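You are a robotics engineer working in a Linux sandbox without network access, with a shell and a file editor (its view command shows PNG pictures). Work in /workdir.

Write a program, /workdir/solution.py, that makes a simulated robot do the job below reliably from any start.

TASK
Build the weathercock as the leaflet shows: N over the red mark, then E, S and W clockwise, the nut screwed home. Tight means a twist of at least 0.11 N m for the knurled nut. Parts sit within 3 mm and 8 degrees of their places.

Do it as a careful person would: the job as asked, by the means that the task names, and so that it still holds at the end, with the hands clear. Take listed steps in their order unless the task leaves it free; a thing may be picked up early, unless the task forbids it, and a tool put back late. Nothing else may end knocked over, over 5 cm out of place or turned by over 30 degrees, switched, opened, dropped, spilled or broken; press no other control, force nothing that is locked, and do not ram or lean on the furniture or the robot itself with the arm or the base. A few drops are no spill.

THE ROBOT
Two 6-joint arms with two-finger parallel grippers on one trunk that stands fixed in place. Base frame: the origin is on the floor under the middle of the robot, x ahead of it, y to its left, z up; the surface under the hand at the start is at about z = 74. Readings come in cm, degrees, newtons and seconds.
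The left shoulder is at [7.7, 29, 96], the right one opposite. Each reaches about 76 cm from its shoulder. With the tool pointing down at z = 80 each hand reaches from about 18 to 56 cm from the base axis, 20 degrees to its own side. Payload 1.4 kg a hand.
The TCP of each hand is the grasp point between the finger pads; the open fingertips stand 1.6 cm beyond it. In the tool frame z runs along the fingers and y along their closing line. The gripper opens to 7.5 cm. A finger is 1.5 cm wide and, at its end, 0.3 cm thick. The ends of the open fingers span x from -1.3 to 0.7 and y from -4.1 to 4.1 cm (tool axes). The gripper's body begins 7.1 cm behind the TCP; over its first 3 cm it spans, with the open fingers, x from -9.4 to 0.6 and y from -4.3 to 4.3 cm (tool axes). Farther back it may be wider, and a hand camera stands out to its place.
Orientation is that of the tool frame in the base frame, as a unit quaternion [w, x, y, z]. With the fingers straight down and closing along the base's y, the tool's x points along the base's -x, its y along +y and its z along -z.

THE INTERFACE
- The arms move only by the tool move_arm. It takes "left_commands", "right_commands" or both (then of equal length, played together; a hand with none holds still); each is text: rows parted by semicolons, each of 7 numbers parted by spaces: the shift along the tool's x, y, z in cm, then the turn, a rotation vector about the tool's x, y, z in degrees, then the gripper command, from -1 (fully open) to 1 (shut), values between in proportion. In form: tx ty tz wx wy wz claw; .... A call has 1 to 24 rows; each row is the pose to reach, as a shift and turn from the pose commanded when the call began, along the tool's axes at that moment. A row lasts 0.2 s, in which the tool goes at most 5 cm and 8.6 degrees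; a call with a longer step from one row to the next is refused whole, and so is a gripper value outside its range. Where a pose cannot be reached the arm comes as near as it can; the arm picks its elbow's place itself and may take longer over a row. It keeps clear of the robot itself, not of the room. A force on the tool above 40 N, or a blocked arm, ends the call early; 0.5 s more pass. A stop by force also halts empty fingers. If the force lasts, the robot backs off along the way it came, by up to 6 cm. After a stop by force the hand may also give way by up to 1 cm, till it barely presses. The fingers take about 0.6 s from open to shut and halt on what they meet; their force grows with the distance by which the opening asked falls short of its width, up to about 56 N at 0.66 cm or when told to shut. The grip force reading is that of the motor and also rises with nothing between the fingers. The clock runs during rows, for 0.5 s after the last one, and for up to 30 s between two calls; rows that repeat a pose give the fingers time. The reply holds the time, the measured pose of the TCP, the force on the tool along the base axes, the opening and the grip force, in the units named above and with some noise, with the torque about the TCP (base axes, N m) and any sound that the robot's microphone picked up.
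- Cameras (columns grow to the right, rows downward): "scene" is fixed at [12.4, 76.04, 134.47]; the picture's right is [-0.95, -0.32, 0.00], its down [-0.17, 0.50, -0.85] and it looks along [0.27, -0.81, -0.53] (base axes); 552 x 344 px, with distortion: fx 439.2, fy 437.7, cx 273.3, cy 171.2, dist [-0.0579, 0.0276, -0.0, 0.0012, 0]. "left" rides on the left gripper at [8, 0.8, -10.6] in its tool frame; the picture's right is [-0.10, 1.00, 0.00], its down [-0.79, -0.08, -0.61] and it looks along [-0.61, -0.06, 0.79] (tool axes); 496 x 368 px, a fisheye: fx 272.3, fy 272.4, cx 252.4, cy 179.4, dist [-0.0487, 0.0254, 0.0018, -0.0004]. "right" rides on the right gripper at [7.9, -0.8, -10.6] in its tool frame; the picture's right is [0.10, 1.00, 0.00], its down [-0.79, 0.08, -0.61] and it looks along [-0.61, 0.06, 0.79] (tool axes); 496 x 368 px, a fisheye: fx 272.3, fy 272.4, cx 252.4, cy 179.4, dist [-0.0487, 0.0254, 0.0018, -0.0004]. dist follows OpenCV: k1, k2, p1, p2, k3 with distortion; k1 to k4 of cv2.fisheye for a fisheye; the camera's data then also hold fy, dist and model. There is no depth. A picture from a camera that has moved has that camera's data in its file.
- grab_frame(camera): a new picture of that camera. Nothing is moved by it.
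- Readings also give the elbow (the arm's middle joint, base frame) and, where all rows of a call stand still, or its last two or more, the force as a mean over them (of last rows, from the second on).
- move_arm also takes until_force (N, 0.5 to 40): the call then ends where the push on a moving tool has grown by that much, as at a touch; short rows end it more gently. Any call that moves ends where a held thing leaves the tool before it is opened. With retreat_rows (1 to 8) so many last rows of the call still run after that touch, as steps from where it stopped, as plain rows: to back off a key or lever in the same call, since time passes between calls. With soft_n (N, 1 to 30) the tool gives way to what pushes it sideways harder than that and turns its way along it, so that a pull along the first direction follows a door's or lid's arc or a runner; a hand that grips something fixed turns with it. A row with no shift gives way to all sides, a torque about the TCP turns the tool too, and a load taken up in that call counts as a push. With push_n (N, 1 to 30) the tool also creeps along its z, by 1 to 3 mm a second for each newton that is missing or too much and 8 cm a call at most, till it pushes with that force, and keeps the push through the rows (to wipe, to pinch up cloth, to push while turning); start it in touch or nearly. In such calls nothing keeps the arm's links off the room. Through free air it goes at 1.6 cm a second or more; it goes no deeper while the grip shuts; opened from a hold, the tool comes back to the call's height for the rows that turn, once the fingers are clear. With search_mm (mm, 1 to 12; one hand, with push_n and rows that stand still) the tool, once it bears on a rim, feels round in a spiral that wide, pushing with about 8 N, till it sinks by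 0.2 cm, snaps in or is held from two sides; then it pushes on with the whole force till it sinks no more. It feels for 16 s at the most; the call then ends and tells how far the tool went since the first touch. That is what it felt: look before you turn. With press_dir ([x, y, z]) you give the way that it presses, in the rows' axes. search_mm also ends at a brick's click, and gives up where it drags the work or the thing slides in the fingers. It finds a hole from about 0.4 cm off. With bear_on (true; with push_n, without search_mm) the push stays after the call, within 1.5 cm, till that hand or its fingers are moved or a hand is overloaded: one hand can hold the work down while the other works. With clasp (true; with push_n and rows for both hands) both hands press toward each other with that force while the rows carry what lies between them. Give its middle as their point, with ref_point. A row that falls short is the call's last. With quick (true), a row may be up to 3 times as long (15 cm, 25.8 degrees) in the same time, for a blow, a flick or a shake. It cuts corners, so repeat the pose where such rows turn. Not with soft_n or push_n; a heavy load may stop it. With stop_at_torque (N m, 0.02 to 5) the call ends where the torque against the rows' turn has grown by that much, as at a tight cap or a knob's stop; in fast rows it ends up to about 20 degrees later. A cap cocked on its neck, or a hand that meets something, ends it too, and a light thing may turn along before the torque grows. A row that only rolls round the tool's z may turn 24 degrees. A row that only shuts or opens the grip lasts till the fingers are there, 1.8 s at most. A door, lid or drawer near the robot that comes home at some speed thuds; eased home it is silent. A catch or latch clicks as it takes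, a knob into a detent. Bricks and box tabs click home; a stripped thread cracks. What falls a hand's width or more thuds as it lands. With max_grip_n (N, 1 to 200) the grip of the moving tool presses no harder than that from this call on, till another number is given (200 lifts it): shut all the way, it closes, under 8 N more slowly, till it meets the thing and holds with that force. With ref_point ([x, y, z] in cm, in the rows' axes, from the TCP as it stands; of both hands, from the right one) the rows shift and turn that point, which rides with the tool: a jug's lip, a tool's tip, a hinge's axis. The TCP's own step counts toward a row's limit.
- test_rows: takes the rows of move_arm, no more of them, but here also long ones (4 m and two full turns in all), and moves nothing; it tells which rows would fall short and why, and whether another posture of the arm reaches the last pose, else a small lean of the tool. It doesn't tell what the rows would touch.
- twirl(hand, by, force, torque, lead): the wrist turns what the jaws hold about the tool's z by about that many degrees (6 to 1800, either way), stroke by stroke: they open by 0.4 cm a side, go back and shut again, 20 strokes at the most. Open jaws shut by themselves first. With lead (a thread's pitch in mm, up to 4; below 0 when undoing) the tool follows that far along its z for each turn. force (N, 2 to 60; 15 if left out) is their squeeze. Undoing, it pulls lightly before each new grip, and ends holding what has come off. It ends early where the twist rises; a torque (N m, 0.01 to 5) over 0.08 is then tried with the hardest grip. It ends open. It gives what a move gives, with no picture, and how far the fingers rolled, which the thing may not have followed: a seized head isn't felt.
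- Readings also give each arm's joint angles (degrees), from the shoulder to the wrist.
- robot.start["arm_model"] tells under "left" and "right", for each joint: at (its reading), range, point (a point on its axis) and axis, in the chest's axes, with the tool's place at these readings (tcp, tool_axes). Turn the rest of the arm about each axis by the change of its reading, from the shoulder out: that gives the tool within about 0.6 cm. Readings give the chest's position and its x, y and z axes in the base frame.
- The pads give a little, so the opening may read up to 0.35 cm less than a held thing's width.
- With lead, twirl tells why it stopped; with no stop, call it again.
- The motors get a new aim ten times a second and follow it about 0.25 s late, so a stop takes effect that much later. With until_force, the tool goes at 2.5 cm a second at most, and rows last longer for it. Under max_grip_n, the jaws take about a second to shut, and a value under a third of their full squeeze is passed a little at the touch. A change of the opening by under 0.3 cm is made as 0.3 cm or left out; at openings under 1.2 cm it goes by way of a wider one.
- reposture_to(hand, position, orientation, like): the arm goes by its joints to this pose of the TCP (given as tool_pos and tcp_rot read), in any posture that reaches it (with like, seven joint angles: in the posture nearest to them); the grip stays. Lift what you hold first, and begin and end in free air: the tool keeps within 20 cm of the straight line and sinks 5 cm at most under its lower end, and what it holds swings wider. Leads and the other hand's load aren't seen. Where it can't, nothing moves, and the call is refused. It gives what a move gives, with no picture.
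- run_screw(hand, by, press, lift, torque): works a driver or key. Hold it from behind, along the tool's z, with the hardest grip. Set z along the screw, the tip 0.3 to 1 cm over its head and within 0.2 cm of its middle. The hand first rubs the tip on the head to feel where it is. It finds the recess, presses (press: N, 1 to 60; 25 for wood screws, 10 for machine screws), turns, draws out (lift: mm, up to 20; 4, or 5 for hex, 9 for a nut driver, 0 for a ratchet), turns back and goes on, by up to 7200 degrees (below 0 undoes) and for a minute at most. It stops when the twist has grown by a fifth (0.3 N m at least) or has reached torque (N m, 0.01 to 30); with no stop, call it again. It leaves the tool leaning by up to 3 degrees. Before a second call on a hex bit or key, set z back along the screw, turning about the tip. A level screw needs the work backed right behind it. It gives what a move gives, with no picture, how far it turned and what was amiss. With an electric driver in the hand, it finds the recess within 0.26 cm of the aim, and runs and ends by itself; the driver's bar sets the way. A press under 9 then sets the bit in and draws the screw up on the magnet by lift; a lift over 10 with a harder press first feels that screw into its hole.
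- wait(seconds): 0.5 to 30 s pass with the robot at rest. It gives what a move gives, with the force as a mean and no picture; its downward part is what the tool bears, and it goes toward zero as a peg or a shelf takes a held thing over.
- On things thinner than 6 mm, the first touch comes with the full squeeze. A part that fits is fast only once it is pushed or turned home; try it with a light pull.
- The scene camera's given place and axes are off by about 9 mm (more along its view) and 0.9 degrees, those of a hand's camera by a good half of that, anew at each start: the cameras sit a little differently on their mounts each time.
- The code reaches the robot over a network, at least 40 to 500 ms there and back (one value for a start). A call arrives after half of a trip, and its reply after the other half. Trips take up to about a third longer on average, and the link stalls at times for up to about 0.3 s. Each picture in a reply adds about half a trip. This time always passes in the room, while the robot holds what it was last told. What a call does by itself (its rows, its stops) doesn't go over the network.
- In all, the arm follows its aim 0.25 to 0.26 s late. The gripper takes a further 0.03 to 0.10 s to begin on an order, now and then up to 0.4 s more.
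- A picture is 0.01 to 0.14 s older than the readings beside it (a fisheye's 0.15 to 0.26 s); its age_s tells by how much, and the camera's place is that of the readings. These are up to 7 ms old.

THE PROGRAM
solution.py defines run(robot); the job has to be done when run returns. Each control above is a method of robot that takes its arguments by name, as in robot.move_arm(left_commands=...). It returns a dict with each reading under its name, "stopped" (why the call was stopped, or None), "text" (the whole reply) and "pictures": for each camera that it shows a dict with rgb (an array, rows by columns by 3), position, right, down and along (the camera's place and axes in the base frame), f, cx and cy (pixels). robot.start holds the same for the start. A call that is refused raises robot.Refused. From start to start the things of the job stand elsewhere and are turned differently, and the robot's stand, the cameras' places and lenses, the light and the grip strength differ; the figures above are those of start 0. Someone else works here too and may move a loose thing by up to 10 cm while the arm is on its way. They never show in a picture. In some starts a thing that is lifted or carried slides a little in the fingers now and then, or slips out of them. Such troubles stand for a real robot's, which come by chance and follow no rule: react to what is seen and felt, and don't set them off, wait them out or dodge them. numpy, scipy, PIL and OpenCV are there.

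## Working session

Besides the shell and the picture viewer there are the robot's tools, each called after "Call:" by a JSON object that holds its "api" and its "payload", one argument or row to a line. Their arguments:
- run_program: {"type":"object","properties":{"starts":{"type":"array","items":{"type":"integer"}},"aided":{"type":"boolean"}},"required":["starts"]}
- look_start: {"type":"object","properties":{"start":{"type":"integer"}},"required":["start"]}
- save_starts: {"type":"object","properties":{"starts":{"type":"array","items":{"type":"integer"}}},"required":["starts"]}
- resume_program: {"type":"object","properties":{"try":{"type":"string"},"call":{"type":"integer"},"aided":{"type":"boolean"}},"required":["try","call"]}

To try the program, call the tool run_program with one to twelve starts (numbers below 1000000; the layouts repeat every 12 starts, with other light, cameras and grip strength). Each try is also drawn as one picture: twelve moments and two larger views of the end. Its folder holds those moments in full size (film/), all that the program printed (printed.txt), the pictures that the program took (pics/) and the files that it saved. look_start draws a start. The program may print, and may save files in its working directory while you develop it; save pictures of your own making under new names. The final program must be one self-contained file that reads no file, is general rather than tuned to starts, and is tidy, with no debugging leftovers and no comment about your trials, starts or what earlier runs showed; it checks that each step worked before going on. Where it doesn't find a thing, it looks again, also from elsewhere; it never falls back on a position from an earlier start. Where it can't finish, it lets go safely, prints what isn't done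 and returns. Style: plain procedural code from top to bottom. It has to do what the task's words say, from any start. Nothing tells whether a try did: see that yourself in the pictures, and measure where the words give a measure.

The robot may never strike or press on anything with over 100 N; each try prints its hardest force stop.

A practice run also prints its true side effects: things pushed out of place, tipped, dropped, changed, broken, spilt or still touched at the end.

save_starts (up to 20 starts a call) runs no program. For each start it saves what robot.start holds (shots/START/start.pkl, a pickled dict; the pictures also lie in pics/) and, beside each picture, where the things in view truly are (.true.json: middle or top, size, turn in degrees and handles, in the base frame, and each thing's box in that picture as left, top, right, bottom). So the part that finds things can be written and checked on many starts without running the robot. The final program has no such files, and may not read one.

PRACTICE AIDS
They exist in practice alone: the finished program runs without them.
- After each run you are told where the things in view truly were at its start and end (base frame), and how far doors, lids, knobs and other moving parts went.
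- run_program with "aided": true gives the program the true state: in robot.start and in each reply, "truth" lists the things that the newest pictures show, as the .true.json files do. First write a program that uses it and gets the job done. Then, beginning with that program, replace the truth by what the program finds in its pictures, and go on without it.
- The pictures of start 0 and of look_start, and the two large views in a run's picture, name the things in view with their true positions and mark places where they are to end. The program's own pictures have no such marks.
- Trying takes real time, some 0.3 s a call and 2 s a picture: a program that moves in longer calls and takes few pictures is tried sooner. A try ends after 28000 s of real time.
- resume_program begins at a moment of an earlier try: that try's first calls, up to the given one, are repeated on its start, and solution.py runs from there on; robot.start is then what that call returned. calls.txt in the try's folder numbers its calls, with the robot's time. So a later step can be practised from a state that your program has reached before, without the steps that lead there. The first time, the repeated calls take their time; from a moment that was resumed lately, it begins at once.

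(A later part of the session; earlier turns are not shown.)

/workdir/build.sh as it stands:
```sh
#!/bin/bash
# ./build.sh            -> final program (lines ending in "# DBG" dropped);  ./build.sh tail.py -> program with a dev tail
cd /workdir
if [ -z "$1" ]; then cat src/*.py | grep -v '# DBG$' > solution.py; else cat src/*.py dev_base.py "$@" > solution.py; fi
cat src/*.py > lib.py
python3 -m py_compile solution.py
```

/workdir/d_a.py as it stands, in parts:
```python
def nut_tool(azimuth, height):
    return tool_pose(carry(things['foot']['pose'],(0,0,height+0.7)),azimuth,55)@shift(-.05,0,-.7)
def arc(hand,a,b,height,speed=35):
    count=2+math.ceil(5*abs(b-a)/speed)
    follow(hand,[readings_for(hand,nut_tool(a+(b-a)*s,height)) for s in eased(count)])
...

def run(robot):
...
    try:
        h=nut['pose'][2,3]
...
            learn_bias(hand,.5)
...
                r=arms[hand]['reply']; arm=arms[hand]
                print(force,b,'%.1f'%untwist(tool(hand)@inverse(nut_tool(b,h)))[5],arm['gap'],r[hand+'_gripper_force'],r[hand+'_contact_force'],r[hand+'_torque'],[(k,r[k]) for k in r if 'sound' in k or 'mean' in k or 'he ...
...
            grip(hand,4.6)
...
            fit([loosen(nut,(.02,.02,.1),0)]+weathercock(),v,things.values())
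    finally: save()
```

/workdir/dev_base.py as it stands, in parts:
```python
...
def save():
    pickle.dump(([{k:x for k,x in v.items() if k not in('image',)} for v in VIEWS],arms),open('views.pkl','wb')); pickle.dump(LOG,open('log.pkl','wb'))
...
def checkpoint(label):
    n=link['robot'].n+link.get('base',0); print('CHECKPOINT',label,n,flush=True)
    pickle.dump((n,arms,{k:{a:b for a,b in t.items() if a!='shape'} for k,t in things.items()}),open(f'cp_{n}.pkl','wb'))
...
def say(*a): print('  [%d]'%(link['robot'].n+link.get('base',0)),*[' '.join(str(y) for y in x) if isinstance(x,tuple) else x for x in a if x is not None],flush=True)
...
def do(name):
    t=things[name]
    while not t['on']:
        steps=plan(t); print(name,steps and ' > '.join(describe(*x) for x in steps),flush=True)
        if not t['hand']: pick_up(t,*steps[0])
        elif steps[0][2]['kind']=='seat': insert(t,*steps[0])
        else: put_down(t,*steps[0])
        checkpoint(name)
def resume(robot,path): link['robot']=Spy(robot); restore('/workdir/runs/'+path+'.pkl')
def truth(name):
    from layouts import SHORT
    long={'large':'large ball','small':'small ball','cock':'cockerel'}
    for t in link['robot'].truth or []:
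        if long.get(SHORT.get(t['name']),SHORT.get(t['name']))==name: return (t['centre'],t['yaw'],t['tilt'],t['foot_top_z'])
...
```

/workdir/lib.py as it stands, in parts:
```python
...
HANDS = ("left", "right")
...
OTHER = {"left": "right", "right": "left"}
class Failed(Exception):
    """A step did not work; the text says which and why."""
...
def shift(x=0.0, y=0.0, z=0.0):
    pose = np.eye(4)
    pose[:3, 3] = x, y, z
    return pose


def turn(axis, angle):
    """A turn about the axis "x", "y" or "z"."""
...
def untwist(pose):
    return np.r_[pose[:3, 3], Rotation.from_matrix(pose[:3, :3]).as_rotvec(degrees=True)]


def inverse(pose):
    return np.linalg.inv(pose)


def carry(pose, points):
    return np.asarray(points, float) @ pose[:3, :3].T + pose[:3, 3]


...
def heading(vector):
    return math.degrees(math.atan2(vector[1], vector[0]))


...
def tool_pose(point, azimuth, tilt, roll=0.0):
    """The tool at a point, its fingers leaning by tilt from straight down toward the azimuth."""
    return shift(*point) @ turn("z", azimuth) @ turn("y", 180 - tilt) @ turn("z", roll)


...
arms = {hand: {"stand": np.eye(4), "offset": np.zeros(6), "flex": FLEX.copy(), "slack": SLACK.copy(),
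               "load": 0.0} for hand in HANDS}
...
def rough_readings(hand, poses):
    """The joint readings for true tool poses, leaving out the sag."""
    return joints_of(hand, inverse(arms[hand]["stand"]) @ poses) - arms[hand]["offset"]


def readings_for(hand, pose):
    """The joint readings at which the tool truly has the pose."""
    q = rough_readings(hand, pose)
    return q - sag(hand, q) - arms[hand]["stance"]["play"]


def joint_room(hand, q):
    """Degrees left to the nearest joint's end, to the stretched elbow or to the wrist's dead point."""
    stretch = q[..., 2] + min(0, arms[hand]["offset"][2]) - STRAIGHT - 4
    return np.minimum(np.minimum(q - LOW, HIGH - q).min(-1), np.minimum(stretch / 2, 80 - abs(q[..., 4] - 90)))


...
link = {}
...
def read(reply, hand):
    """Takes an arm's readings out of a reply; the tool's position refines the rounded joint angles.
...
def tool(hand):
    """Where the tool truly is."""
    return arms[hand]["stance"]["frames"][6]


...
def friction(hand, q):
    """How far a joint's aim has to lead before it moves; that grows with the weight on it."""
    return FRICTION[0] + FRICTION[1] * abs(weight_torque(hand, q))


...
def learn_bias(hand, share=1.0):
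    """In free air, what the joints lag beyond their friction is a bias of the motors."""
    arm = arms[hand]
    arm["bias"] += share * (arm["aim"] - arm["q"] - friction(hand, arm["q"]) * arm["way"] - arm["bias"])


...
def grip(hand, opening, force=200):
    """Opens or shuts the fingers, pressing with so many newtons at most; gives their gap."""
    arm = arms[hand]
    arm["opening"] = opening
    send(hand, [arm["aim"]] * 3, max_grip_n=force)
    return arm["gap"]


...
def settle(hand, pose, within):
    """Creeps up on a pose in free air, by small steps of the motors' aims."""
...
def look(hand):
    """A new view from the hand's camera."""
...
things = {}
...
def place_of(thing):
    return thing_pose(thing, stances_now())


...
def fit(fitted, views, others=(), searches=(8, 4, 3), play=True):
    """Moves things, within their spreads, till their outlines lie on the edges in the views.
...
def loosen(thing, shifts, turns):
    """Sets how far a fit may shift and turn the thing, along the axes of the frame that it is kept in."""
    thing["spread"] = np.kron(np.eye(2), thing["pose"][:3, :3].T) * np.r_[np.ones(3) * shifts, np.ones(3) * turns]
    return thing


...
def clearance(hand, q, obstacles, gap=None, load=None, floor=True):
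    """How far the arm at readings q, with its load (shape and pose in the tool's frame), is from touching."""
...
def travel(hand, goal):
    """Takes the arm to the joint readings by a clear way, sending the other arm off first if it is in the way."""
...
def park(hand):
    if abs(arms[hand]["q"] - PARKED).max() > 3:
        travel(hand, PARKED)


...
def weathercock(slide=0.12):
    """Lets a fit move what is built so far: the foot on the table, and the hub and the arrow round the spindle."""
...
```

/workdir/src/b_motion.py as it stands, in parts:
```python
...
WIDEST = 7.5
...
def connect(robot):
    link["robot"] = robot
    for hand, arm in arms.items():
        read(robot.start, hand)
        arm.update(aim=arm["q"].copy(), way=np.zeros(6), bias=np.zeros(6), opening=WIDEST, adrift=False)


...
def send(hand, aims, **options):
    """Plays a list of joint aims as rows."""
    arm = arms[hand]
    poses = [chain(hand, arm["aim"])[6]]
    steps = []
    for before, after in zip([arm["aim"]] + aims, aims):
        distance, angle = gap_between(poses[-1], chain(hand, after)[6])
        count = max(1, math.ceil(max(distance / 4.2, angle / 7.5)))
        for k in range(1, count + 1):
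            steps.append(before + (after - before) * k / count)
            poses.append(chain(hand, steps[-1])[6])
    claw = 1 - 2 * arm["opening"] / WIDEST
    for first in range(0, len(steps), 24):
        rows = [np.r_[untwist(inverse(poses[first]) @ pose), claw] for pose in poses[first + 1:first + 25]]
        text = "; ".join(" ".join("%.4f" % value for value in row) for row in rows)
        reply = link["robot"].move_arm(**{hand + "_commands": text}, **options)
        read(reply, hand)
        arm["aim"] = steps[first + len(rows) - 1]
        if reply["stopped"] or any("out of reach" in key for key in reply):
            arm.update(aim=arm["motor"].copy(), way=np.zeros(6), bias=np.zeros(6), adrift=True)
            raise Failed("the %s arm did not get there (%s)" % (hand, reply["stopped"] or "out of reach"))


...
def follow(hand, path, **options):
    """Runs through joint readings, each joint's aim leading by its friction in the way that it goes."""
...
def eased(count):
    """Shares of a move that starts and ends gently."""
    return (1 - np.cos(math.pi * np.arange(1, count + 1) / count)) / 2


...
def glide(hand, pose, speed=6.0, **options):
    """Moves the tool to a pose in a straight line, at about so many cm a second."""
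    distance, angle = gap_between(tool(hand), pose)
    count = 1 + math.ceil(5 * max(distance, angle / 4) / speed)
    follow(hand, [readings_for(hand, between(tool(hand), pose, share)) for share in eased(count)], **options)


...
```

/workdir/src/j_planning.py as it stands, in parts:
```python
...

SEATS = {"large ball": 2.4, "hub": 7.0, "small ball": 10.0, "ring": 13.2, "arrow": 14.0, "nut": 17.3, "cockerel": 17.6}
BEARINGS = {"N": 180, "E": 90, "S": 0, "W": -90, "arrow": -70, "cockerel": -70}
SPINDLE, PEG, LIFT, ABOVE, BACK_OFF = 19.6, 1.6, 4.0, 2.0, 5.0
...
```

Call:
{"api": "resume_program", "payload": {
  "try": "022_start0",
  "call": 500,
  "aided": true
}}

```text
start 0: the program crashed; ended at 1524 s after 128 calls; force stops 0; side effects: vane nut is still touched; picture: runs/023_start0/film.png
truly, at the start (base frame, cm): large copper ball middle [54.5, 34.2, 76.3], turned -177.0 degrees; compass hub middle [29.0, -3.4, 75.5], turned -35.0 degrees; north arm middle [60.9, 13.8, 74.6], turned 27.0 degrees; east arm middle [44.9, 14.4, 74.6], turned -1.0 degrees; south arm middle [34.9, 16.6, 74.6], turned -29.0 degrees; west arm middle [43.0, -3.2, 74.6], turned -67.0 degrees; small copper ball middle [47.5, -29.6, 75.6], turned 73.0 degrees; bearing ring middle [55.6, -23.0, 74.4], turned -138.0 degrees; wind arrow middle [27.9, -21.9, 75.2], turned 45.0 degrees; copper cockerel middle [64.9, -26.6, 79.1], turned -64.0 degrees; knurled nut middle [59.1, -15.2, 74.6], turned -43.0 degrees; weathercock foot middle [54.0, -4.0, 83.8], turned -90.0 degrees
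truly, at the end (base frame, cm): large copper ball middle [54.1, -4.1, 78.7], turned -179.0 degrees; compass hub middle [54.0, -4.0, 82.5], turned -2.0 degrees; north arm middle [47.2, -3.7, 83.0], turned 178.0 degrees; east arm middle [54.3, 2.7, 83.0], turned 88.0 degrees; south arm middle [60.8, -4.3, 83.0], turned -2.0 degrees; west arm middle [53.7, -11.0, 83.1], turned -92.0 degrees; small copper ball middle [54.0, -4.0, 85.6], turned 140.0 degrees; bearing ring middle [54.0, -4.0, 87.6], turned -80.0 degrees; wind arrow middle [54.0, -4.0, 89.2], turned -69.0 degrees; copper cockerel middle [64.9, -26.6, 79.1], turned -64.0 degrees; knurled nut middle [54.0, -4.0, 91.2], turned -82.0 degrees; weathercock foot middle [54.0, -4.0, 83.8], turned -90.0 degrees; leaflet middle [81.8, -5.8, 87.3], turned -87.0 degrees
[-3.5, -3.5, 0.4] T [0.09, -0.03, 0.06] lag [ 0.05  0.17 -0.12  0.15  0.51  0.34] 
13 ([54.0, -4.0, 91.3], -85.0, 0, [90.7, 91.9]) ([54.0, -4.0, 83.8], -90.0) ([54.0, -4.0, 89.2], -69.0, 0) 16.57 74.14
CHECKPOINT strokes 598
  [601] arc miss [-0.04  0.09 -0.09] [0.4 0.4 0.7] gap 2.59 4.2 F [-4.2, -4.5, 0.8] T [0.06, 0.01, 0.09] lag [ 0.11  0.27 -0.47  0.56  0.89  0.56] 
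14 ([54.0, -4.0, 91.3], 179.0, 0, [90.7, 91.9]) ([54.0, -4.0, 83.8], -90.0) ([54.0, -4.0, 89.2], -69.0, 0) 16.55 74.13
CHECKPOINT strokes 605
  [608] arc miss [-0.03  0.11 -0.12] [0.4 0.5 0.3] gap 2.71 5.5 F [-3.4, -3.9, 0.3] T [0.12, -0.04, 0.09] lag [ 0.08 -0.08  0.16 -0.2   0.75  0.02] 
15 ([54.0, -4.0, 91.2], 78.0, 0, [90.6, 91.8]) ([54.0, -4.0, 83.8], -90.0) ([54.0, -4.0, 89.2], -69.0, 0) 16.51 74.15
CHECKPOINT strokes 612
  [615] arc miss [0.01 0.07 0.02] [0.3 0.1 0.3] gap 2.76 6.9 F [-3.2, -4.8, -0.1] T [0.05, -0.08, 0.06] lag [ 0.05  0.17 -0.2   0.34  0.42  0.23] 
16 ([54.0, -4.0, 91.2], -26.0, 0, [90.6, 91.8]) ([54.0, -4.0, 83.8], -90.0) ([54.0, -4.0, 89.2], -69.0, 0) 16.47 74.16
CHECKPOINT strokes 619
  [622] arc miss [-0.01  0.09 -0.1 ] [0.3 0.4 0.6] gap 2.69 7.0 F [-5.5, -5.8, 1.0] T [0.06, -0.07, 0.19] lag [ 0.08  0.1  -0.25  0.4   0.71  0.5 ] 
17 ([54.0, -4.0, 91.2], -82.0, 0, [90.6, 91.8]) ([54.0, -4.0, 83.8], -90.0) ([54.0, -4.0, 89.2], -69.0, 0) 16.45 74.15
CHECKPOINT strokes 626
!! call 128 stopped in row 15 (right hand): the held thing left the tool; the commanded pose is now the measured one []
Traceback (most recent call last):
  File "solution.py", line 1759, in run
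    arc(hand,A,B,h); show('arc',hand,B,h)
    ~~~^^^^^^^^^^^^
  File "solution.py", line 1744, in arc
    follow(hand,[readings_for(hand,nut_tool(a+(b-a)*s,height)) for s in eased(count)])
    ~~~~~~^^^^^^^^^^^^^^^^^^^^^^^^^^^^^^^^^^^^^^^^^^^^^^^^^^^^^^^^^^^^^^^^^^^^^^^^^^^^
  File "solution.py", line 280, in follow
    send(hand, aims + aims[-1:], **options)
    ~~~~^^^^^^^^^^^^^^^^^^^^^^^^^^^^^^^^^^^
  File "solution.py", line 255, in send
    raise Failed("the %s arm did not get there (%s)" % (hand, reply["stopped"] or "out of reach"))
<run_path>.Failed: the right arm did not get there (stopped in row 15 (right hand): the held thing left the tool; the commanded pose is now the measured one)
```

```bash
cd /workdir; cut -c1-200 runs/023_start0/printed.txt | grep -v CHECK | head -40
```

```text
  [503] arc miss [-0.04  0.06 -0.03] [0.2 0.1 0.7] gap 2.59 3.8 F [-3.3, -3.6, 0.5] T [0.1, -0.02, 0.1] lag [ 0.04  0.45 -0.83  1.    0.56  0.77] 
0 ([54.0, -4.0, 91.7], 135.0, 0, [91.1, 92.3]) ([54.0, -4.0, 83.8], -90.0) ([54.0, -4.0, 89.2], -69.0, 1) 17.03 74.14
  [510] arc miss [0.02 0.07 0.02] [0.3 0.4 0.4] gap 2.59 4.7 F [-3.2, -4.0, -0.1] T [0.04, -0.03, 0.03] lag [ 0.12  0.02  0.19 -0.11  0.68  0.29] 
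1 ([54.0, -4.0, 91.7], 44.0, 0, [91.1, 92.3]) ([54.0, -4.0, 83.8], -90.0) ([54.0, -4.0, 89.2], -69.0, 1) 17.00 74.12
  [517] arc miss [-0.01  0.09 -0.04] [ 0.3 -0.   0.5] gap 2.69 4.0 F [-4.1, -4.0, -0.5] T [0.03, 0.0, 0.05] lag [ 0.02  0.32 -0.65  0.92  0.46  0.55] 
2 ([54.0, -4.0, 91.7], -54.0, 0, [91.1, 92.3]) ([54.0, -4.0, 83.8], -90.0) ([54.0, -4.0, 89.2], -69.0, 1) 16.97 74.14
  [524] arc miss [-0.02  0.06 -0.02] [0.3 0.3 0.3] gap 2.76 6.2 F [-3.7, -4.0, -0.1] T [0.13, -0.08, 0.09] lag [ 0.07  0.06  0.04 -0.06  0.57  0.17] 
3 ([54.0, -4.0, 91.6], -157.0, 0, [91.0, 92.2]) ([54.0, -4.0, 83.8], -90.0) ([54.0, -4.0, 89.2], -69.0, 1) 16.93 74.14
  [531] arc miss [-0.    0.05  0.03] [0.2 0.3 0.3] gap 2.69 6.7 F [-4.4, -3.4, 0.1] T [0.14, -0.08, 0.09] lag [ 0.06  0.    0.22 -0.22  0.44  0.16] 
4 ([54.0, -4.0, 91.6], 96.0, 0, [91.0, 92.2]) ([54.0, -4.0, 83.8], -90.0) ([54.0, -4.0, 89.2], -69.0, 1) 16.89 74.14
  [538] arc miss [ 0.04 -0.01 -0.01] [0.1 0.6 0.4] gap 2.59 5.2 F [-5.2, -4.8, 0.3] T [0.09, -0.04, 0.08] lag [ 0.21 -0.04  0.3  -0.28  0.73  0.44] 
5 ([54.0, -4.0, 91.6], -1.0, 0, [91.0, 92.2]) ([54.0, -4.0, 83.8], -90.0) ([54.0, -4.0, 89.2], -69.0, 0) 16.85 74.16
  [545] arc miss [ 0.    0.04 -0.05] [0.2 0.3 0.4] gap 2.59 3.8 F [-3.7, -4.0, 0.0] T [0.12, -0.06, 0.05] lag [ 0.1   0.1  -0.16  0.25  0.55  0.38] 
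6 ([54.0, -4.0, 91.5], -91.0, 0, [90.9, 92.1]) ([54.0, -4.0, 83.8], -90.0) ([54.0, -4.0, 89.2], -69.0, 0) 16.82 74.16
  [552] arc miss [-0.02  0.08 -0.09] [0.4 0.2 0.6] gap 2.69 4.5 F [-2.3, -2.3, 0.2] T [0.04, 0.02, 0.09] lag [ 0.1   0.3  -0.6   0.74  0.75  0.46] 
7 ([54.0, -4.0, 91.5], 170.0, 0, [90.9, 92.1]) ([54.0, -4.0, 83.8], -90.0) ([54.0, -4.0, 89.2], -69.0, 0) 16.79 74.16
  [559] arc miss [ 0.    0.01 -0.11] [0.3 0.5 0.4] gap 2.76 7.1 F [-6.5, -7.7, 0.3] T [0.16, -0.07, 0.09] lag [ 0.17  0.09 -0.19  0.22  0.74  0.4 ] 
8 ([54.0, -4.0, 91.5], 67.0, 0, [90.9, 92.1]) ([54.0, -4.0, 83.8], -90.0) ([54.0, -4.0, 89.2], -69.0, 0) 16.75 74.16
  [566] arc miss [-0.03  0.12 -0.02] [0.3 0.2 0.3] gap 2.62 3.6 F [-4.2, -4.0, 1.0] T [0.03, 0.05, 0.08] lag [-0.    0.1  -0.11  0.17  0.47  0.1 ] 
9 ([54.0, -4.0, 91.4], -43.0, 0, [90.8, 92.0]) ([54.0, -4.0, 83.8], -90.0) ([54.0, -4.0, 89.2], -69.0, 0) 16.72 74.15
  [573] arc miss [-0.06  0.07 -0.04] [0.5 0.2 0.6] gap 2.59 3.8 F [-3.2, -3.4, -0.3] T [0.01, 0.0, 0.1] lag [ 0.09  0.53 -0.92  0.99  0.82  0.52] 
10 ([54.0, -4.0, 91.4], -135.0, 0, [90.8, 92.0]) ([54.0, -4.0, 83.8], -90.0) ([54.0, -4.0, 89.2], -69.0, 0) 16.69 74.17
  [580] arc miss [-0.02  0.06 -0.03] [0.2 0.3 0.1] gap 2.69 4.8 F [-3.0, -4.4, 0.5] T [0.09, 0.0, 0.07] lag [ 0.02 -0.05  0.17 -0.24  0.34 -0.08] 
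11 ([54.0, -4.0, 91.4], 126.0, 0, [90.8, 92.0]) ([54.0, -4.0, 83.8], -90.0) ([54.0, -4.0, 89.2], -69.0, 0) 16.65 74.15
  [587] arc miss [-0.03  0.02 -0.09] [0.4 0.3 0.3] gap 2.76 7.5 F [-4.3, -4.2, -1.7] T [0.12, -0.03, 0.04] lag [ 0.12  0.21 -0.41  0.38  0.63  0.17] 
12 ([54.0, -4.0, 91.3], 22.0, 0, [90.7, 91.9]) ([54.0, -4.0, 83.8], -90.0) ([54.0, -4.0, 89.2], -69.0, 0) 16.61 74.15
  [594] arc miss [-0.02  0.06  0.02] [0.2 0.2 0.4] gap 2.66 6.0 F [-3.5, -3.5, 0.4] T [0.09, -0.03, 0.06] lag [ 0.05  0.17 -0.12  0.15  0.51  0.34] 
13 ([54.0, -4.0, 91.3], -85.0, 0, [90.7, 91.9]) ([54.0, -4.0, 83.8], -90.0) ([54.0, -4.0, 89.2], -69.0, 0) 16.57 74.14
  [601] arc miss [-0.04  0.09 -0.09] [0.4 0.4 0.7] gap 2.59 4.2 F [-4.2, -4.5, 0.8] T [0.06, 0.01, 0.09] lag [ 0.11  0.27 -0.47  0.56  0.89  0.56] 
14 ([54.0, -4.0, 91.3], 179.0, 0, [90.7, 91.9]) ([54.0, -4.0, 83.8], -90.0) ([54.0, -4.0, 89.2], -69.0, 0) 16.55 74.13
  [608] arc miss [-0.03  0.11 -0.12] [0.4 0.5 0.3] gap 2.71 5.5 F [-3.4, -3.9, 0.3] T [0.12, -0.04, 0.09] lag [ 0.08 -0.08  0.16 -0.2   0.75  0.02] 
15 ([54.0, -4.0, 91.2], 78.0, 0, [90.6, 91.8]) ([54.0, -4.0, 83.8], -90.0) ([54.0, -4.0, 89.2], -69.0, 0) 16.51 74.15
  [615] arc miss [0.01 0.07 0.02] [0.3 0.1 0.3] gap 2.76 6.9 F [-3.2, -4.8, -0.1] T [0.05, -0.08, 0.06] lag [ 0.05  0.17 -0.2   0.34  0.42  0.23] 
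16 ([54.0, -4.0, 91.2], -26.0, 0, [90.6, 91.8]) ([54.0, -4.0, 83.8], -90.0) ([54.0, -4.0, 89.2], -69.0, 0) 16.47 74.16
  [622] arc miss [-0.01  0.09 -0.1 ] [0.3 0.4 0.6] gap 2.69 7.0 F [-5.5, -5.8, 1.0] T [0.06, -0.07, 0.19] lag [ 0.08  0.1  -0.25  0.4   0.71  0.5 ] 
17 ([54.0, -4.0, 91.2], -82.0, 0, [90.6, 91.8]) ([54.0, -4.0, 83.8], -90.0) ([54.0, -4.0, 89.2], -69.0, 0) 16.45 74.15
!! call 128 stopped in row 15 (right hand): the held thing left the tool; the commanded pose is now the measured one []
Traceback (most recent call last):
```

```bash
cd /workdir; python3 - <<'E'
s=open('d_a.py').read()
s=s[:s.index('def run')]+'''
def run(robot):
    resume(robot,'023_start0/cp_626'); hand='right'; nut=things['nut']
    try:
        h=nut['pose'][2,3]
        arc(hand,80,50,h)
        for force in (0,12,16,22,30,40,56):
            learn_bias(hand,.5)
            settle(hand,nut_tool(50,h),.15)
            if force: grip(hand,0.0,force)
            for a,b in ((50,45),(45,40),(40,35),(35,25)):
                try: arc(hand,a,b,h,20)
                except Failed as e: print(e)
                r=arms[hand]['reply']; arm=arms[hand]
                print(force,b,'%.1f'%untwist(tool(hand)@inverse(nut_tool(b,h)))[5],arm['gap'],r[hand+'_gripper_force'],r[hand+'_contact_force'],r[hand+'_torque'],[(k,r[k]) for k in r if 'sound' in k or 'mean' in k or 'hear' in k])
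            r=link['robot'].wait(seconds=1); print('wait',r[hand+'_torque'],[(k,r[k]) for k in r if 'sound' in k or 'mean' in k or 'hear' in k])
            grip(hand,4.6)
            v=[look(hand)]; print(truth('nut'),truth('foot')[:2],truth('arrow')[:3])
            arc(hand,25,50,h,50); v.append(look(hand))
            fit([loosen(nut,(.02,.02,.1),0)]+weathercock(),v,things.values())
    finally: save()
'''
open('d_a.py','w').write(s)
E
./build.sh d_a.py
```

```text
(no output)
```

Call:
{"api": "resume_program", "payload": {
  "try": "023_start0",
  "call": 626,
  "aided": true
}}

```text
start 0: the program ran to its end; ended at 1647 s after 74 calls; force stops 0; side effects: none; picture: runs/024_start0/film.png
truly, at the start (base frame, cm): large copper ball middle [54.5, 34.2, 76.3], turned -177.0 degrees; compass hub middle [29.0, -3.4, 75.5], turned -35.0 degrees; north arm middle [60.9, 13.8, 74.6], turned 27.0 degrees; east arm middle [44.9, 14.4, 74.6], turned -1.0 degrees; south arm middle [34.9, 16.6, 74.6], turned -29.0 degrees; west arm middle [43.0, -3.2, 74.6], turned -67.0 degrees; small copper ball middle [47.5, -29.6, 75.6], turned 73.0 degrees; bearing ring middle [55.6, -23.0, 74.4], turned -138.0 degrees; wind arrow middle [27.9, -21.9, 75.2], turned 45.0 degrees; copper cockerel middle [64.9, -26.6, 79.1], turned -64.0 degrees; knurled nut middle [59.1, -15.2, 74.6], turned -43.0 degrees; weathercock foot middle [54.0, -4.0, 83.8], turned -90.0 degrees
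truly, at the end (base frame, cm): large copper ball middle [54.0, -4.1, 78.7], turned 180.0 degrees; compass hub middle [53.9, -4.0, 82.5], turned -4.0 degrees; north arm middle [47.2, -3.6, 83.0], turned 176.0 degrees; east arm middle [54.4, 2.7, 83.0], turned 86.0 degrees; south arm middle [60.8, -4.4, 83.0], turned -4.0 degrees; west arm middle [53.5, -10.9, 83.1], turned -94.0 degrees; small copper ball middle [54.0, -4.0, 85.6], turned 139.0 degrees; bearing ring middle [53.9, -4.0, 87.6], turned -81.0 degrees; wind arrow middle [53.9, -4.0, 89.2], turned -70.0 degrees; knurled nut middle [54.0, -4.0, 91.2], turned -83.0 degrees; weathercock foot middle [54.0, -4.0, 83.8], turned -91.0 degrees; leaflet middle [81.8, -5.8, 87.3], turned -87.0 degrees
0.01, 0.36] []
wait [0.02, -0.05, 0.28] [('left_mean force', [0.31, 0.0, 0.07]), ('right_mean force', [-2.22, -2.54, 0.01])]
([54.0, -4.0, 91.2], -82.0, 0, [90.6, 91.8]) ([54.0, -4.0, 83.8], -90.0) ([54.0, -4.0, 89.2], -69.0, 0)
16 45 0.8 2.74 13.6 [5.0, 2.2, -1.2] [-0.04, 0.04, 0.18] []
16 40 0.7 2.69 11.5 [3.2, 0.9, 0.2] [-0.09, 0.02, 0.14] []
16 35 0.6 2.64 14.9 [3.4, 1.8, 0.8] [-0.04, 0.06, 0.13] []
16 25 1.6 2.59 12.0 [-1.7, -1.5, 0.7] [0.01, 0.03, 0.27] []
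wait [-0.04, -0.03, 0.26] [('left_mean force', [0.04, -0.22, 0.16]), ('right_mean force', [-1.62, -1.54, 0.78])]
([54.0, -4.0, 91.2], -82.0, 0, [90.6, 91.8]) ([54.0, -4.0, 83.8], -90.0) ([54.0, -4.0, 89.2], -69.0, 1)
22 45 0.7 2.71 20.5 [3.9, 0.2, -0.2] [0.04, 0.17, 0.27] []
22 40 1.2 2.69 19.1 [3.2, 1.3, 0.0] [-0.13, -0.06, 0.17] []
22 35 0.5 2.62 20.7 [3.7, 1.2, 0.3] [0.03, 0.12, 0.18] []
22 25 1.9 2.57 22.2 [-3.3, -3.9, 0.1] [-0.07, -0.04, 0.52] []
wait [0.2, -0.12, 0.48] [('left_mean force', [0.23, 0.0, 0.08]), ('right_mean force', [-2.88, -3.34, 0.15])]
([54.0, -4.0, 91.2], -82.0, 0, [90.6, 91.8]) ([54.0, -4.0, 83.8], -90.0) ([54.0, -4.0, 89.2], -69.0, 1)
30 45 1.0 2.69 25.7 [3.2, 0.4, 0.7] [-0.01, -0.04, 0.25] []
30 40 0.8 2.66 27.2 [4.9, 2.4, -0.8] [-0.08, 0.0, 0.23] []
30 35 0.4 2.62 26.6 [5.3, 2.1, -0.5] [0.03, 0.13, 0.08] []
30 25 2.1 2.54 26.7 [-0.2, -2.4, 0.2] [0.12, -0.13, 0.52] []
wait [0.25, -0.05, 0.59] [('left_mean force', [0.0, -0.03, -0.05]), ('right_mean force', [-0.74, -2.36, 0.02])]
([54.0, -4.0, 91.2], -82.0, 0, [90.6, 91.8]) ([54.0, -4.0, 83.8], -90.0) ([54.0, -4.0, 89.2], -69.0, 1)
40 45 0.7 2.69 36.7 [4.4, 2.1, 0.0] [0.01, 0.17, 0.31] []
40 40 1.0 2.64 34.9 [4.3, 1.2, -1.4] [0.0, -0.02, 0.27] []
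40 35 0.7 2.62 31.9 [7.6, 3.8, -1.8] [0.07, 0.1, 0.13] []
40 25 1.9 2.54 32.3 [-4.1, -3.8, -0.2] [0.13, -0.08, 0.48] []
wait [0.18, -0.09, 0.52] [('left_mean force', [-0.01, -0.04, -0.12]), ('right_mean force', [-3.33, -3.84, 0.33])]
([54.0, -4.0, 91.2], -83.0, 0, [90.6, 91.8]) ([54.0, -4.0, 83.8], -91.0) ([53.9, -4.0, 89.2], -70.0, 1)
56 45 1.5 2.69 55.8 [6.3, 1.0, 1.0] [0.05, 0.24, 0.42] []
56 40 1.5 2.64 56.0 [6.8, 1.9, -0.5] [0.0, 0.12, 0.31] []
56 35 1.1 2.62 55.8 [5.7, 2.5, -0.7] [-0.09, 0.01, 0.16] []
56 25 2.7 2.52 56.0 [-2.3, -3.0, -0.3] [0.13, -0.18, 0.62] []
wait [0.02, -0.06, 0.53] [('left_mean force', [0.1, 0.07, -0.07]), ('right_mean force', [-3.23, -2.98, -0.19])]
([54.0, -4.0, 91.2], -83.0, 0, [90.6, 91.8]) ([54.0, -4.0, 83.8], -91.0) ([53.9, -4.0, 89.2], -70.0, 1)
```

```bash
cd /workdir; cut -c1-220 runs/024_start0/printed.txt | head -30
```

```text
0 45 -0.2 4.58 0.0 [3.9, 0.8, 0.0] [-0.02, 0.02, 0.09] []
0 40 -0.3 4.58 0.0 [-2.1, -1.5, -0.8] [0.01, -0.1, 0.06] []
0 35 -0.1 4.58 0.1 [2.6, 1.3, -0.9] [-0.03, 0.03, 0.05] []
0 25 -0.3 4.58 0.0 [-0.5, -0.5, 0.0] [-0.01, -0.03, 0.02] []
wait [0.02, -0.08, 0.07] [('left_mean force', [0.02, -0.03, -0.1]), ('right_mean force', [-2.45, -2.27, 0.2])]
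([54.0, -4.0, 91.2], -82.0, 0, [90.6, 91.8]) ([54.0, -4.0, 83.8], -90.0) ([54.0, -4.0, 89.2], -69.0, 0)
12 45 0.7 2.71 12.9 [6.6, 2.9, -1.2] [-0.02, -0.02, 0.18] []
12 40 0.5 2.69 11.5 [2.4, 0.7, -1.4] [0.01, 0.05, 0.17] []
12 35 0.8 2.66 8.9 [3.6, 1.2, -1.7] [0.04, -0.06, 0.13] []
12 25 1.5 2.59 15.3 [-1.7, -2.1, 0.0] [0.15, -0.01, 0.36] []
wait [0.02, -0.05, 0.28] [('left_mean force', [0.31, 0.0, 0.07]), ('right_mean force', [-2.22, -2.54, 0.01])]
([54.0, -4.0, 91.2], -82.0, 0, [90.6, 91.8]) ([54.0, -4.0, 83.8], -90.0) ([54.0, -4.0, 89.2], -69.0, 0)
16 45 0.8 2.74 13.6 [5.0, 2.2, -1.2] [-0.04, 0.04, 0.18] []
16 40 0.7 2.69 11.5 [3.2, 0.9, 0.2] [-0.09, 0.02, 0.14] []
16 35 0.6 2.64 14.9 [3.4, 1.8, 0.8] [-0.04, 0.06, 0.13] []
16 25 1.6 2.59 12.0 [-1.7, -1.5, 0.7] [0.01, 0.03, 0.27] []
wait [-0.04, -0.03, 0.26] [('left_mean force', [0.04, -0.22, 0.16]), ('right_mean force', [-1.62, -1.54, 0.78])]
([54.0, -4.0, 91.2], -82.0, 0, [90.6, 91.8]) ([54.0, -4.0, 83.8], -90.0) ([54.0, -4.0, 89.2], -69.0, 1)
22 45 0.7 2.71 20.5 [3.9, 0.2, -0.2] [0.04, 0.17, 0.27] []
22 40 1.2 2.69 19.1 [3.2, 1.3, 0.0] [-0.13, -0.06, 0.17] []
22 35 0.5 2.62 20.7 [3.7, 1.2, 0.3] [0.03, 0.12, 0.18] []
22 25 1.9 2.57 22.2 [-3.3, -3.9, 0.1] [-0.07, -0.04, 0.52] []
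wait [0.2, -0.12, 0.48] [('left_mean force', [0.23, 0.0, 0.08]), ('right_mean force', [-2.88, -3.34, 0.15])]
([54.0, -4.0, 91.2], -82.0, 0, [90.6, 91.8]) ([54.0, -4.0, 83.8], -90.0) ([54.0, -4.0, 89.2], -69.0, 1)
30 45 1.0 2.69 25.7 [3.2, 0.4, 0.7] [-0.01, -0.04, 0.25] []
30 40 0.8 2.66 27.2 [4.9, 2.4, -0.8] [-0.08, 0.0, 0.23] []
30 35 0.4 2.62 26.6 [5.3, 2.1, -0.5] [0.03, 0.13, 0.08] []
30 25 2.1 2.54 26.7 [-0.2, -2.4, 0.2] [0.12, -0.13, 0.52] []
wait [0.25, -0.05, 0.59] [('left_mean force', [0.0, -0.03, -0.05]), ('right_mean force', [-0.74, -2.36, 0.02])]
([54.0, -4.0, 91.2], -82.0, 0, [90.6, 91.8]) ([54.0, -4.0, 83.8], -90.0) ([54.0, -4.0, 89.2], -69.0, 1)
```

```bash
cd /workdir
python3 - <<'E'
p='src/b_motion.py'; s=open(p).read()
s=s.replace('''            arm.update(aim=arm["motor"].copy(), way=np.zeros(6), bias=np.zeros(6), adrift=True)
            raise Failed("the %s arm did not get there (%s)" % (hand, reply["stopped"] or "out of reach"))''','''            arm.update(aim=arm["motor"].copy(), way=np.zeros(6))
            raise Failed("the %s arm did not get there (%s)" % (hand, reply["stopped"] or "out of reach"))''')
s=s.replace(', opening=WIDEST, adrift=False)',', opening=WIDEST)')
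open(p,'w').write(s)
p='src/j_planning.py'; s=open(p).read()
s=s.replace('"cockerel": 17.6}','"cockerel": 17.75}')
open(p,'w').write(s)
E
cat > src/m_nut.py <<'E'
# ---------------------------------------------------------------- screwing the nut home

NUT_HOME, NUT_OPENING, NUT_SQUEEZE, NUT_TWIST = 16.55, 4.6, 20, 0.18


def nut_tool(azimuth):
    """The tool's pose with its pads on the nut. It leans, because it cannot reach over the spindle upright."""
    return tool_pose(carry(place_of(things["nut"]), (0, 0, 0.65)), azimuth, 55) @ shift(-0.05, 0, -0.7)


def widest_stroke(hand):
    """The azimuths, clockwise, of the widest arc that the hand can make round the nut."""
    obstacles = [(thing["shape"], place_of(thing)) for thing in things.values()]

    def is_free(azimuth):
        q = rough_readings(hand, nut_tool(azimuth))
        return joint_room(hand, q) > 14 and clearance(hand, q, obstacles, NUT_OPENING) > 0.4

    return max([list(run) for free, run in itertools.groupby(range(150, -151, -5), is_free) if free] + [[]], key=len)


def swing(hand, azimuth, speed, **options):
    """Swings the hand round the nut, at about so many degrees a second."""
    start = heading(tool(hand)[:3, 2])
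    shares = eased(2 + math.ceil(5 * abs(azimuth - start) / speed))
    follow(hand, [readings_for(hand, nut_tool(start + (azimuth - start) * share)) for share in shares], **options)


def turn_nut(hand, azimuth):
    """One stroke with the nut in the fingers; tells whether the twist stopped it."""
    if not 2.3 < grip(hand, 0.0, NUT_SQUEEZE) < 3.0:
        raise Failed("the fingers missed the nut")
    say("shut", arms[hand]["gap"], arms[hand]["reply"][hand + "_gripper_force"])  # DBG
    try:
        swing(hand, azimuth, 30, stop_at_torque=NUT_TWIST)
    except Failed:
        pass
    stopped = arms[hand]["reply"]["stopped"] or ""
    say("stroke", "%.0f" % heading(tool(hand)[:3, 2]), arms[hand]["reply"][hand + "_torque"], stopped)  # DBG
    grip(hand, NUT_OPENING)
    return "torque" in stopped


def screw_home():
    """Turns the nut stroke by stroke till it is seen at the foot of its thread and has twice stopped the hand."""
    nut = things["nut"]
    hand, arc = max(((hand, widest_stroke(hand)) for hand in HANDS), key=lambda item: len(item[1]))
    if len(arc) < 6:
        raise Failed("no hand can swing round the nut")
    park(OTHER[hand])
    arms[hand]["opening"] = NUT_OPENING
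    travel(hand, readings_for(hand, nut_tool(arc[len(arc) // 2]) @ shift(0, 0, -BACK_OFF)))
    follow_nut([look(hand)])
    glide(hand, nut_tool(arc[len(arc) // 2]), 3.0)
    heights, stops = [], 0
    while stops < 2 or heights[-1] > NUT_HOME + 0.15:
        if len(heights) > 12 and heights[-12] - heights[-1] < 0.05:
            raise Failed("the nut does not go further, or does not get tight")
        views = [look(hand)]
        swing(hand, arc[len(arc) // 3 if stops else 0], 50)
        learn_bias(hand, 0.5)
        heights.append(follow_nut(views + [look(hand)]))
        settle(hand, nut_tool(heading(tool(hand)[:3, 2])), 0.2)
        stops = stops + 1 if turn_nut(hand, arc[-1]) else 0
    glide(hand, nut_tool(heading(tool(hand)[:3, 2])), 3.0)
    swing(hand, arc[len(arc) // 2], 50)
    glide(hand, tool(hand) @ shift(0, 0, -BACK_OFF), 4.0)


def follow_nut(views):
    """Fits the weathercock to the views; gives the nut's height over the table."""
    nut = things["nut"]
    fit([loosen(nut, (0.01, 0.01, 0.1), 0)] + weathercock(), views, things.values())
    say("nut", "%.2f s%.2f" % (nut["pose"][2, 3], nut["support"]), truth("nut"), (truth("foot") or "")[:2])  # DBG
    if nut["support"] < 0.35:
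        raise Failed("the nut is not where it was")
    return nut["pose"][2, 3]


E
cat > d_a.py <<'E'
def run(robot):
    resume(robot,'023_start0/cp_605'); hand='right'
    try:
        swing(hand,30,50); glide(hand,tool(hand)@shift(0,0,-5))
        screw_home(); checkpoint('screwed')
        do('cockerel')
    finally: save()
E
./build.sh d_a.py
```

```text
(no output)
```

Call:
{"api": "resume_program", "payload": {
  "try": "023_start0",
  "call": 605,
  "aided": true
}}

```text
start 0: the program crashed; ended at 1757 s after 111 calls; force stops 0; side effects: none; picture: runs/025_start0/film.png
truly, at the start (base frame, cm): large copper ball middle [54.5, 34.2, 76.3], turned -177.0 degrees; compass hub middle [29.0, -3.4, 75.5], turned -35.0 degrees; north arm middle [60.9, 13.8, 74.6], turned 27.0 degrees; east arm middle [44.9, 14.4, 74.6], turned -1.0 degrees; south arm middle [34.9, 16.6, 74.6], turned -29.0 degrees; west arm middle [43.0, -3.2, 74.6], turned -67.0 degrees; small copper ball middle [47.5, -29.6, 75.6], turned 73.0 degrees; bearing ring middle [55.6, -23.0, 74.4], turned -138.0 degrees; wind arrow middle [27.9, -21.9, 75.2], turned 45.0 degrees; copper cockerel middle [64.9, -26.6, 79.1], turned -64.0 degrees; knurled nut middle [59.1, -15.2, 74.6], turned -43.0 degrees; weathercock foot middle [54.0, -4.0, 83.8], turned -90.0 degrees
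truly, at the end (base frame, cm): large copper ball middle [55.1, -3.3, 78.7], turned 170.0 degrees; compass hub middle [55.0, -3.3, 82.5], turned -13.0 degrees; north arm middle [48.4, -1.7, 83.0], turned 167.0 degrees; east arm middle [56.6, 3.3, 83.0], turned 77.0 degrees; south arm middle [61.7, -4.9, 83.0], turned -13.0 degrees; west arm middle [53.4, -10.0, 83.1], turned -103.0 degrees; small copper ball middle [55.1, -3.3, 85.6], turned 129.0 degrees; bearing ring middle [55.1, -3.3, 87.6], turned -110.0 degrees; wind arrow middle [55.1, -3.3, 89.2], turned -105.0 degrees; copper cockerel middle [64.9, -26.6, 79.1], turned -64.0 degrees; knurled nut middle [55.0, -3.3, 91.2], turned -93.0 degrees; weathercock foot middle [55.0, -3.3, 83.8], turned -101.0 degrees; leaflet middle [81.8, -5.8, 87.3], turned -87.0 degrees
oke -39 [0.04, 0.1, 0.32] 
  [657] nut 16.44 s0.84 [53.9, -4.1, 91.2] -84.0 0 [90.6, 91.8] [53.9, -4.1, 83.8] -92.0
  [659] shut 2.76 16.3
  [661] stroke -39 [0.07, 0.02, 0.34] 
  [666] nut 16.44 s0.85 [53.9, -4.1, 91.2] -84.0 0 [90.6, 91.8] [53.9, -4.1, 83.8] -92.0
  [667] shut 2.74 16.0
  [669] stroke -39 [-0.01, 0.06, 0.27] 
  [674] nut 16.45 s0.84 [53.9, -4.1, 91.2] -85.0 0 [90.6, 91.8] [53.9, -4.1, 83.8] -93.0
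  [675] shut 2.74 16.0
  [677] stroke -39 [0.13, -0.01, 0.27] 
  [682] nut 16.44 s0.83 [53.9, -4.1, 91.2] -85.0 0 [90.6, 91.8] [53.9, -4.1, 83.8] -93.0
  [683] shut 2.76 16.1
!! call 80 stopped in row 7 (right hand): the torque grew by the amount asked; the commanded pose is now the measured one []
  [685] stroke -26 [-0.06, -0.01, -0.08] stopped in row 7 (right hand): the torque grew by the amount asked; the commanded pose is now the measured one
  [689] nut 16.45 s0.91 [53.9, -4.1, 91.2] -85.0 0 [90.6, 91.8] [53.9, -4.1, 83.8] -93.0
  [693] shut 2.74 16.5
  [695] stroke -39 [0.15, 0.0, 0.25] 
  [700] nut 16.45 s0.86 [53.9, -4.1, 91.2] -85.0 0 [90.6, 91.8] [53.9, -4.1, 83.8] -93.0
  [702] shut 2.76 16.3
!! call 99 stopped in row 8 (right hand): the held thing left the tool; the commanded pose is now the measured one []
  [704] stroke -35 [0.04, 0.03, 0.01] stopped in row 8 (right hand): the held thing left the tool; the commanded pose is now the measured one
  [709] nut 16.44 s0.86 [54.1, -4.1, 91.2] -85.0 0 [90.6, 91.8] [54.1, -4.1, 83.8] -94.0
  [711] shut 2.76 16.0
!! call 107 stopped in row 24 (right hand): the held thing left the tool; the commanded pose is now the measured one []
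  [712] stroke 0 [-0.01, 0.07, 0.03] stopped in row 24 (right hand): the held thing left the tool; the commanded pose is now the measured one
  [716] nut 16.48 s0.33 [55.0, -3.3, 91.2] -93.0 0 [90.6, 91.8] [55.0, -3.3, 83.8] -101.0
Traceback (most recent call last):
  File "solution.py", line 1823, in run
    screw_home(); checkpoint('screwed')
    ~~~~~~~~~~^^
  File "solution.py", line 1743, in screw_home
    heights.append(follow_nut(views + [look(hand)]))
                   ~~~~~~~~~~^^^^^^^^^^^^^^^^^^^^^^
  File "solution.py", line 1757, in follow_nut
    raise Failed("the nut is not where it was")
<run_path>.Failed: the nut is not where it was
```

```bash
cd /workdir; cut -c1-260 runs/025_start0/printed.txt | head -24
```

```text
  [609] nut 16.57 s0.88 [54.0, -4.0, 91.3] 179.0 0 [90.7, 91.9] [54.0, -4.0, 83.8] -90.0
  [613] nut 16.55 s0.91 [54.0, -4.0, 91.3] 179.0 0 [90.7, 91.9] [54.0, -4.0, 83.8] -90.0
  [616] shut 2.71 16.5
  [618] stroke -40 [0.17, -0.03, 0.1] 
  [623] nut 16.48 s0.90 [54.0, -4.0, 91.2] 43.0 0 [90.6, 91.8] [54.0, -4.0, 83.8] -90.0
  [624] shut 2.71 17.0
  [626] stroke -40 [0.08, -0.01, 0.25] 
  [631] nut 16.45 s0.86 [54.0, -4.0, 91.2] -82.0 0 [90.6, 91.8] [54.0, -4.0, 83.8] -90.0
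  [632] shut 2.74 15.7
!! call 29 stopped in row 5 (right hand): the torque grew by the amount asked; the commanded pose is now the measured one []
  [634] stroke -20 [0.07, -0.05, 0.07] stopped in row 5 (right hand): the torque grew by the amount asked; the commanded pose is now the measured one
  [638] nut 16.44 s0.86 [53.9, -4.1, 91.2] -84.0 0 [90.6, 91.8] [53.9, -4.1, 83.8] -91.0
  [641] shut 2.76 16.9
  [643] stroke -39 [0.07, 0.06, 0.24] 
  [648] nut 16.44 s0.85 [53.9, -4.1, 91.2] -84.0 0 [90.6, 91.8] [53.9, -4.1, 83.8] -92.0
  [650] shut 2.76 15.8
  [652] stroke -39 [0.04, 0.1, 0.32] 
  [657] nut 16.44 s0.84 [53.9, -4.1, 91.2] -84.0 0 [90.6, 91.8] [53.9, -4.1, 83.8] -92.0
  [659] shut 2.76 16.3
  [661] stroke -39 [0.07, 0.02, 0.34] 
  [666] nut 16.44 s0.85 [53.9, -4.1, 91.2] -84.0 0 [90.6, 91.8] [53.9, -4.1, 83.8] -92.0
  [667] shut 2.74 16.0
  [669] stroke -39 [-0.01, 0.06, 0.27] 
  [674] nut 16.45 s0.84 [53.9, -4.1, 91.2] -85.0 0 [90.6, 91.8] [53.9, -4.1, 83.8] -93.0
```

```bash
cd /workdir
cat > src/m_nut.py <<'E'
# ---------------------------------------------------------------- screwing the nut home

NUT_HOME, NUT_OPENING, NUT_SQUEEZE, NUT_TWIST = 16.55, 4.6, 22, 0.18


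def nut_tool(azimuth):
    """The tool's pose with its pads on the nut. It leans, because it cannot reach over the spindle upright."""
    return tool_pose(carry(place_of(things["nut"]), (0, 0, 0.65)), azimuth, 55) @ shift(-0.05, 0, -0.7)


def widest_stroke(hand):
    """The azimuths, clockwise, of the widest arc that the hand can make round the nut."""
    obstacles = [(thing["shape"], place_of(thing)) for thing in things.values()]

    def is_free(azimuth):
        q = rough_readings(hand, nut_tool(azimuth))
        return joint_room(hand, q) > 14 and clearance(hand, q, obstacles, NUT_OPENING) > 0.4

    return max([list(run) for free, run in itertools.groupby(range(150, -151, -10), is_free) if free] + [[]], key=len)


def swing(hand, azimuth):
    """Swings the hand round the nut; gives the twist that it reads there, against a clockwise turn."""
    start = heading(tool(hand)[:3, 2])
    shares = eased(2 + math.ceil(abs(azimuth - start) / 8))
    follow(hand, [readings_for(hand, nut_tool(start + (azimuth - start) * share)) for share in shares])
    return arms[hand]["reply"][hand + "_torque"][2]


def follow_nut(views):
    """Fits the weathercock to the views; gives the nut's height over the table."""
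    nut = things["nut"]
    fit([loosen(nut, (0.01, 0.01, 0.1), 0)] + weathercock(), views, things.values())
    say("nut", "%.2f s%.2f" % (nut["pose"][2, 3], nut["support"]), truth("nut"), (truth("foot") or "")[:2])  # DBG
    if nut["support"] < 0.4:
        raise Failed("the nut is not where it was")
    return nut["pose"][2, 3]


def turn_nut(hand, arc, idle):
    """One stroke, step by step, which ends where the nut is tight; gives the twist that held there, else 0.

    Idle holds, for each step, the twists read while nothing resisted; these come from the joints' friction.
    """
    settle(hand, nut_tool(arc[0]), 0.2)
    if not 2.3 < grip(hand, 0.0, NUT_SQUEEZE) < 3.0:
        raise Failed("the fingers missed the nut")
    held = 0.0
    for azimuth in arc[1:]:
        read_twist, usual = swing(hand, azimuth), np.median(idle[azimuth])
        link.setdefault("tw", []).append(round(read_twist - usual, 2))  # DBG
        if read_twist - usual > NUT_TWIST:
            held = np.mean([link["robot"].wait(seconds=0.5)[hand + "_torque"][2] for _ in range(3)]) - usual
            if held > NUT_TWIST:
                break
        else:
            idle[azimuth].append(read_twist)
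    say("stroke", link.pop("tw"), held)  # DBG
    grip(hand, NUT_OPENING)
    return held * (held > NUT_TWIST)


def screw_home():
    """Turns the nut till it is seen at the end of its thread and is felt to be tight."""
    hand, arc = max(((hand, widest_stroke(hand)) for hand in HANDS), key=lambda item: len(item[1]))
    if len(arc) < 5:
        raise Failed("no hand can swing round the nut")
    middle = arc[len(arc) // 2]
    park(OTHER[hand])
    arms[hand]["opening"] = NUT_OPENING
    travel(hand, readings_for(hand, nut_tool(middle) @ shift(0, 0, -BACK_OFF)))
    follow_nut([look(hand)])
    glide(hand, nut_tool(middle), 3.0)
    swing(hand, arc[0])
    idle = {azimuth: [swing(hand, azimuth)] for azimuth in arc[1:]}
    heights, held = [], 0.0
    while True:
        views = [look(hand)]
        swing(hand, arc[0])
        learn_bias(hand, 0.5)
        heights.append(follow_nut(views + [look(hand)]))
        if held and heights[-1] < NUT_HOME + 0.2:
            break
        if len(heights) > 5 and heights[-6] - heights[-1] < 0.03:
            raise Failed("the nut jams or does not get tight")
        held = turn_nut(hand, arc, idle)
    swing(hand, middle)
    glide(hand, tool(hand) @ shift(0, 0, -BACK_OFF), 4.0)
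    things["nut"]["tight"] = True
    print("The nut is home; it held a twist of %.2f N m." % held)


E
./build.sh d_a.py
```

```text
(no output)
```

Call:
{"api": "resume_program", "payload": {
  "try": "023_start0",
  "call": 605,
  "aided": true
}}

```text
start 0: the program crashed; ended at 1463 s after 0 calls; force stops 0; side effects: none; picture: runs/026_start0/film.png
truly, at the start (base frame, cm): large copper ball middle [54.5, 34.2, 76.3], turned -177.0 degrees; compass hub middle [29.0, -3.4, 75.5], turned -35.0 degrees; north arm middle [60.9, 13.8, 74.6], turned 27.0 degrees; east arm middle [44.9, 14.4, 74.6], turned -1.0 degrees; south arm middle [34.9, 16.6, 74.6], turned -29.0 degrees; west arm middle [43.0, -3.2, 74.6], turned -67.0 degrees; small copper ball middle [47.5, -29.6, 75.6], turned 73.0 degrees; bearing ring middle [55.6, -23.0, 74.4], turned -138.0 degrees; wind arrow middle [27.9, -21.9, 75.2], turned 45.0 degrees; copper cockerel middle [64.9, -26.6, 79.1], turned -64.0 degrees; knurled nut middle [59.1, -15.2, 74.6], turned -43.0 degrees; weathercock foot middle [54.0, -4.0, 83.8], turned -90.0 degrees
truly, at the end (base frame, cm): large copper ball middle [54.0, -4.1, 78.7], turned -179.0 degrees; compass hub middle [54.0, -4.0, 82.5], turned -2.0 degrees; north arm middle [47.2, -3.7, 83.0], turned 178.0 degrees; east arm middle [54.3, 2.7, 83.0], turned 88.0 degrees; south arm middle [60.8, -4.3, 83.0], turned -2.0 degrees; west arm middle [53.7, -10.9, 83.1], turned -92.0 degrees; small copper ball middle [54.0, -4.0, 85.6], turned 140.0 degrees; bearing ring middle [54.0, -4.0, 87.6], turned -80.0 degrees; wind arrow middle [54.0, -4.0, 89.2], turned -69.0 degrees; knurled nut middle [54.0, -4.0, 91.3], turned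 179.0 degrees; weathercock foot middle [54.0, -4.0, 83.8], turned -90.0 degrees; leaflet middle [81.8, -5.8, 87.3], turned -87.0 degrees
Traceback (most recent call last):
  File "solution.py", line 1835, in run
    swing(hand,30,50); glide(hand,tool(hand)@shift(0,0,-5))
    ~~~~~^^^^^^^^^^^^
TypeError: swing() takes 2 positional arguments but 3 were given
```

```bash
cd /workdir; cut -c1-260 runs/026_start0/printed.txt | head -12
```

```text
Traceback (most recent call last):
  File "solution.py", line 1835, in run
    swing(hand,30,50); glide(hand,tool(hand)@shift(0,0,-5))
    ~~~~~^^^^^^^^^^^^
TypeError: swing() takes 2 positional arguments but 3 were given
```

```bash
cd /workdir; sed -i 's/swing(hand,30,50)/swing(hand,30)/' d_a.py; ./build.sh d_a.py
```

```text
(no output)
```

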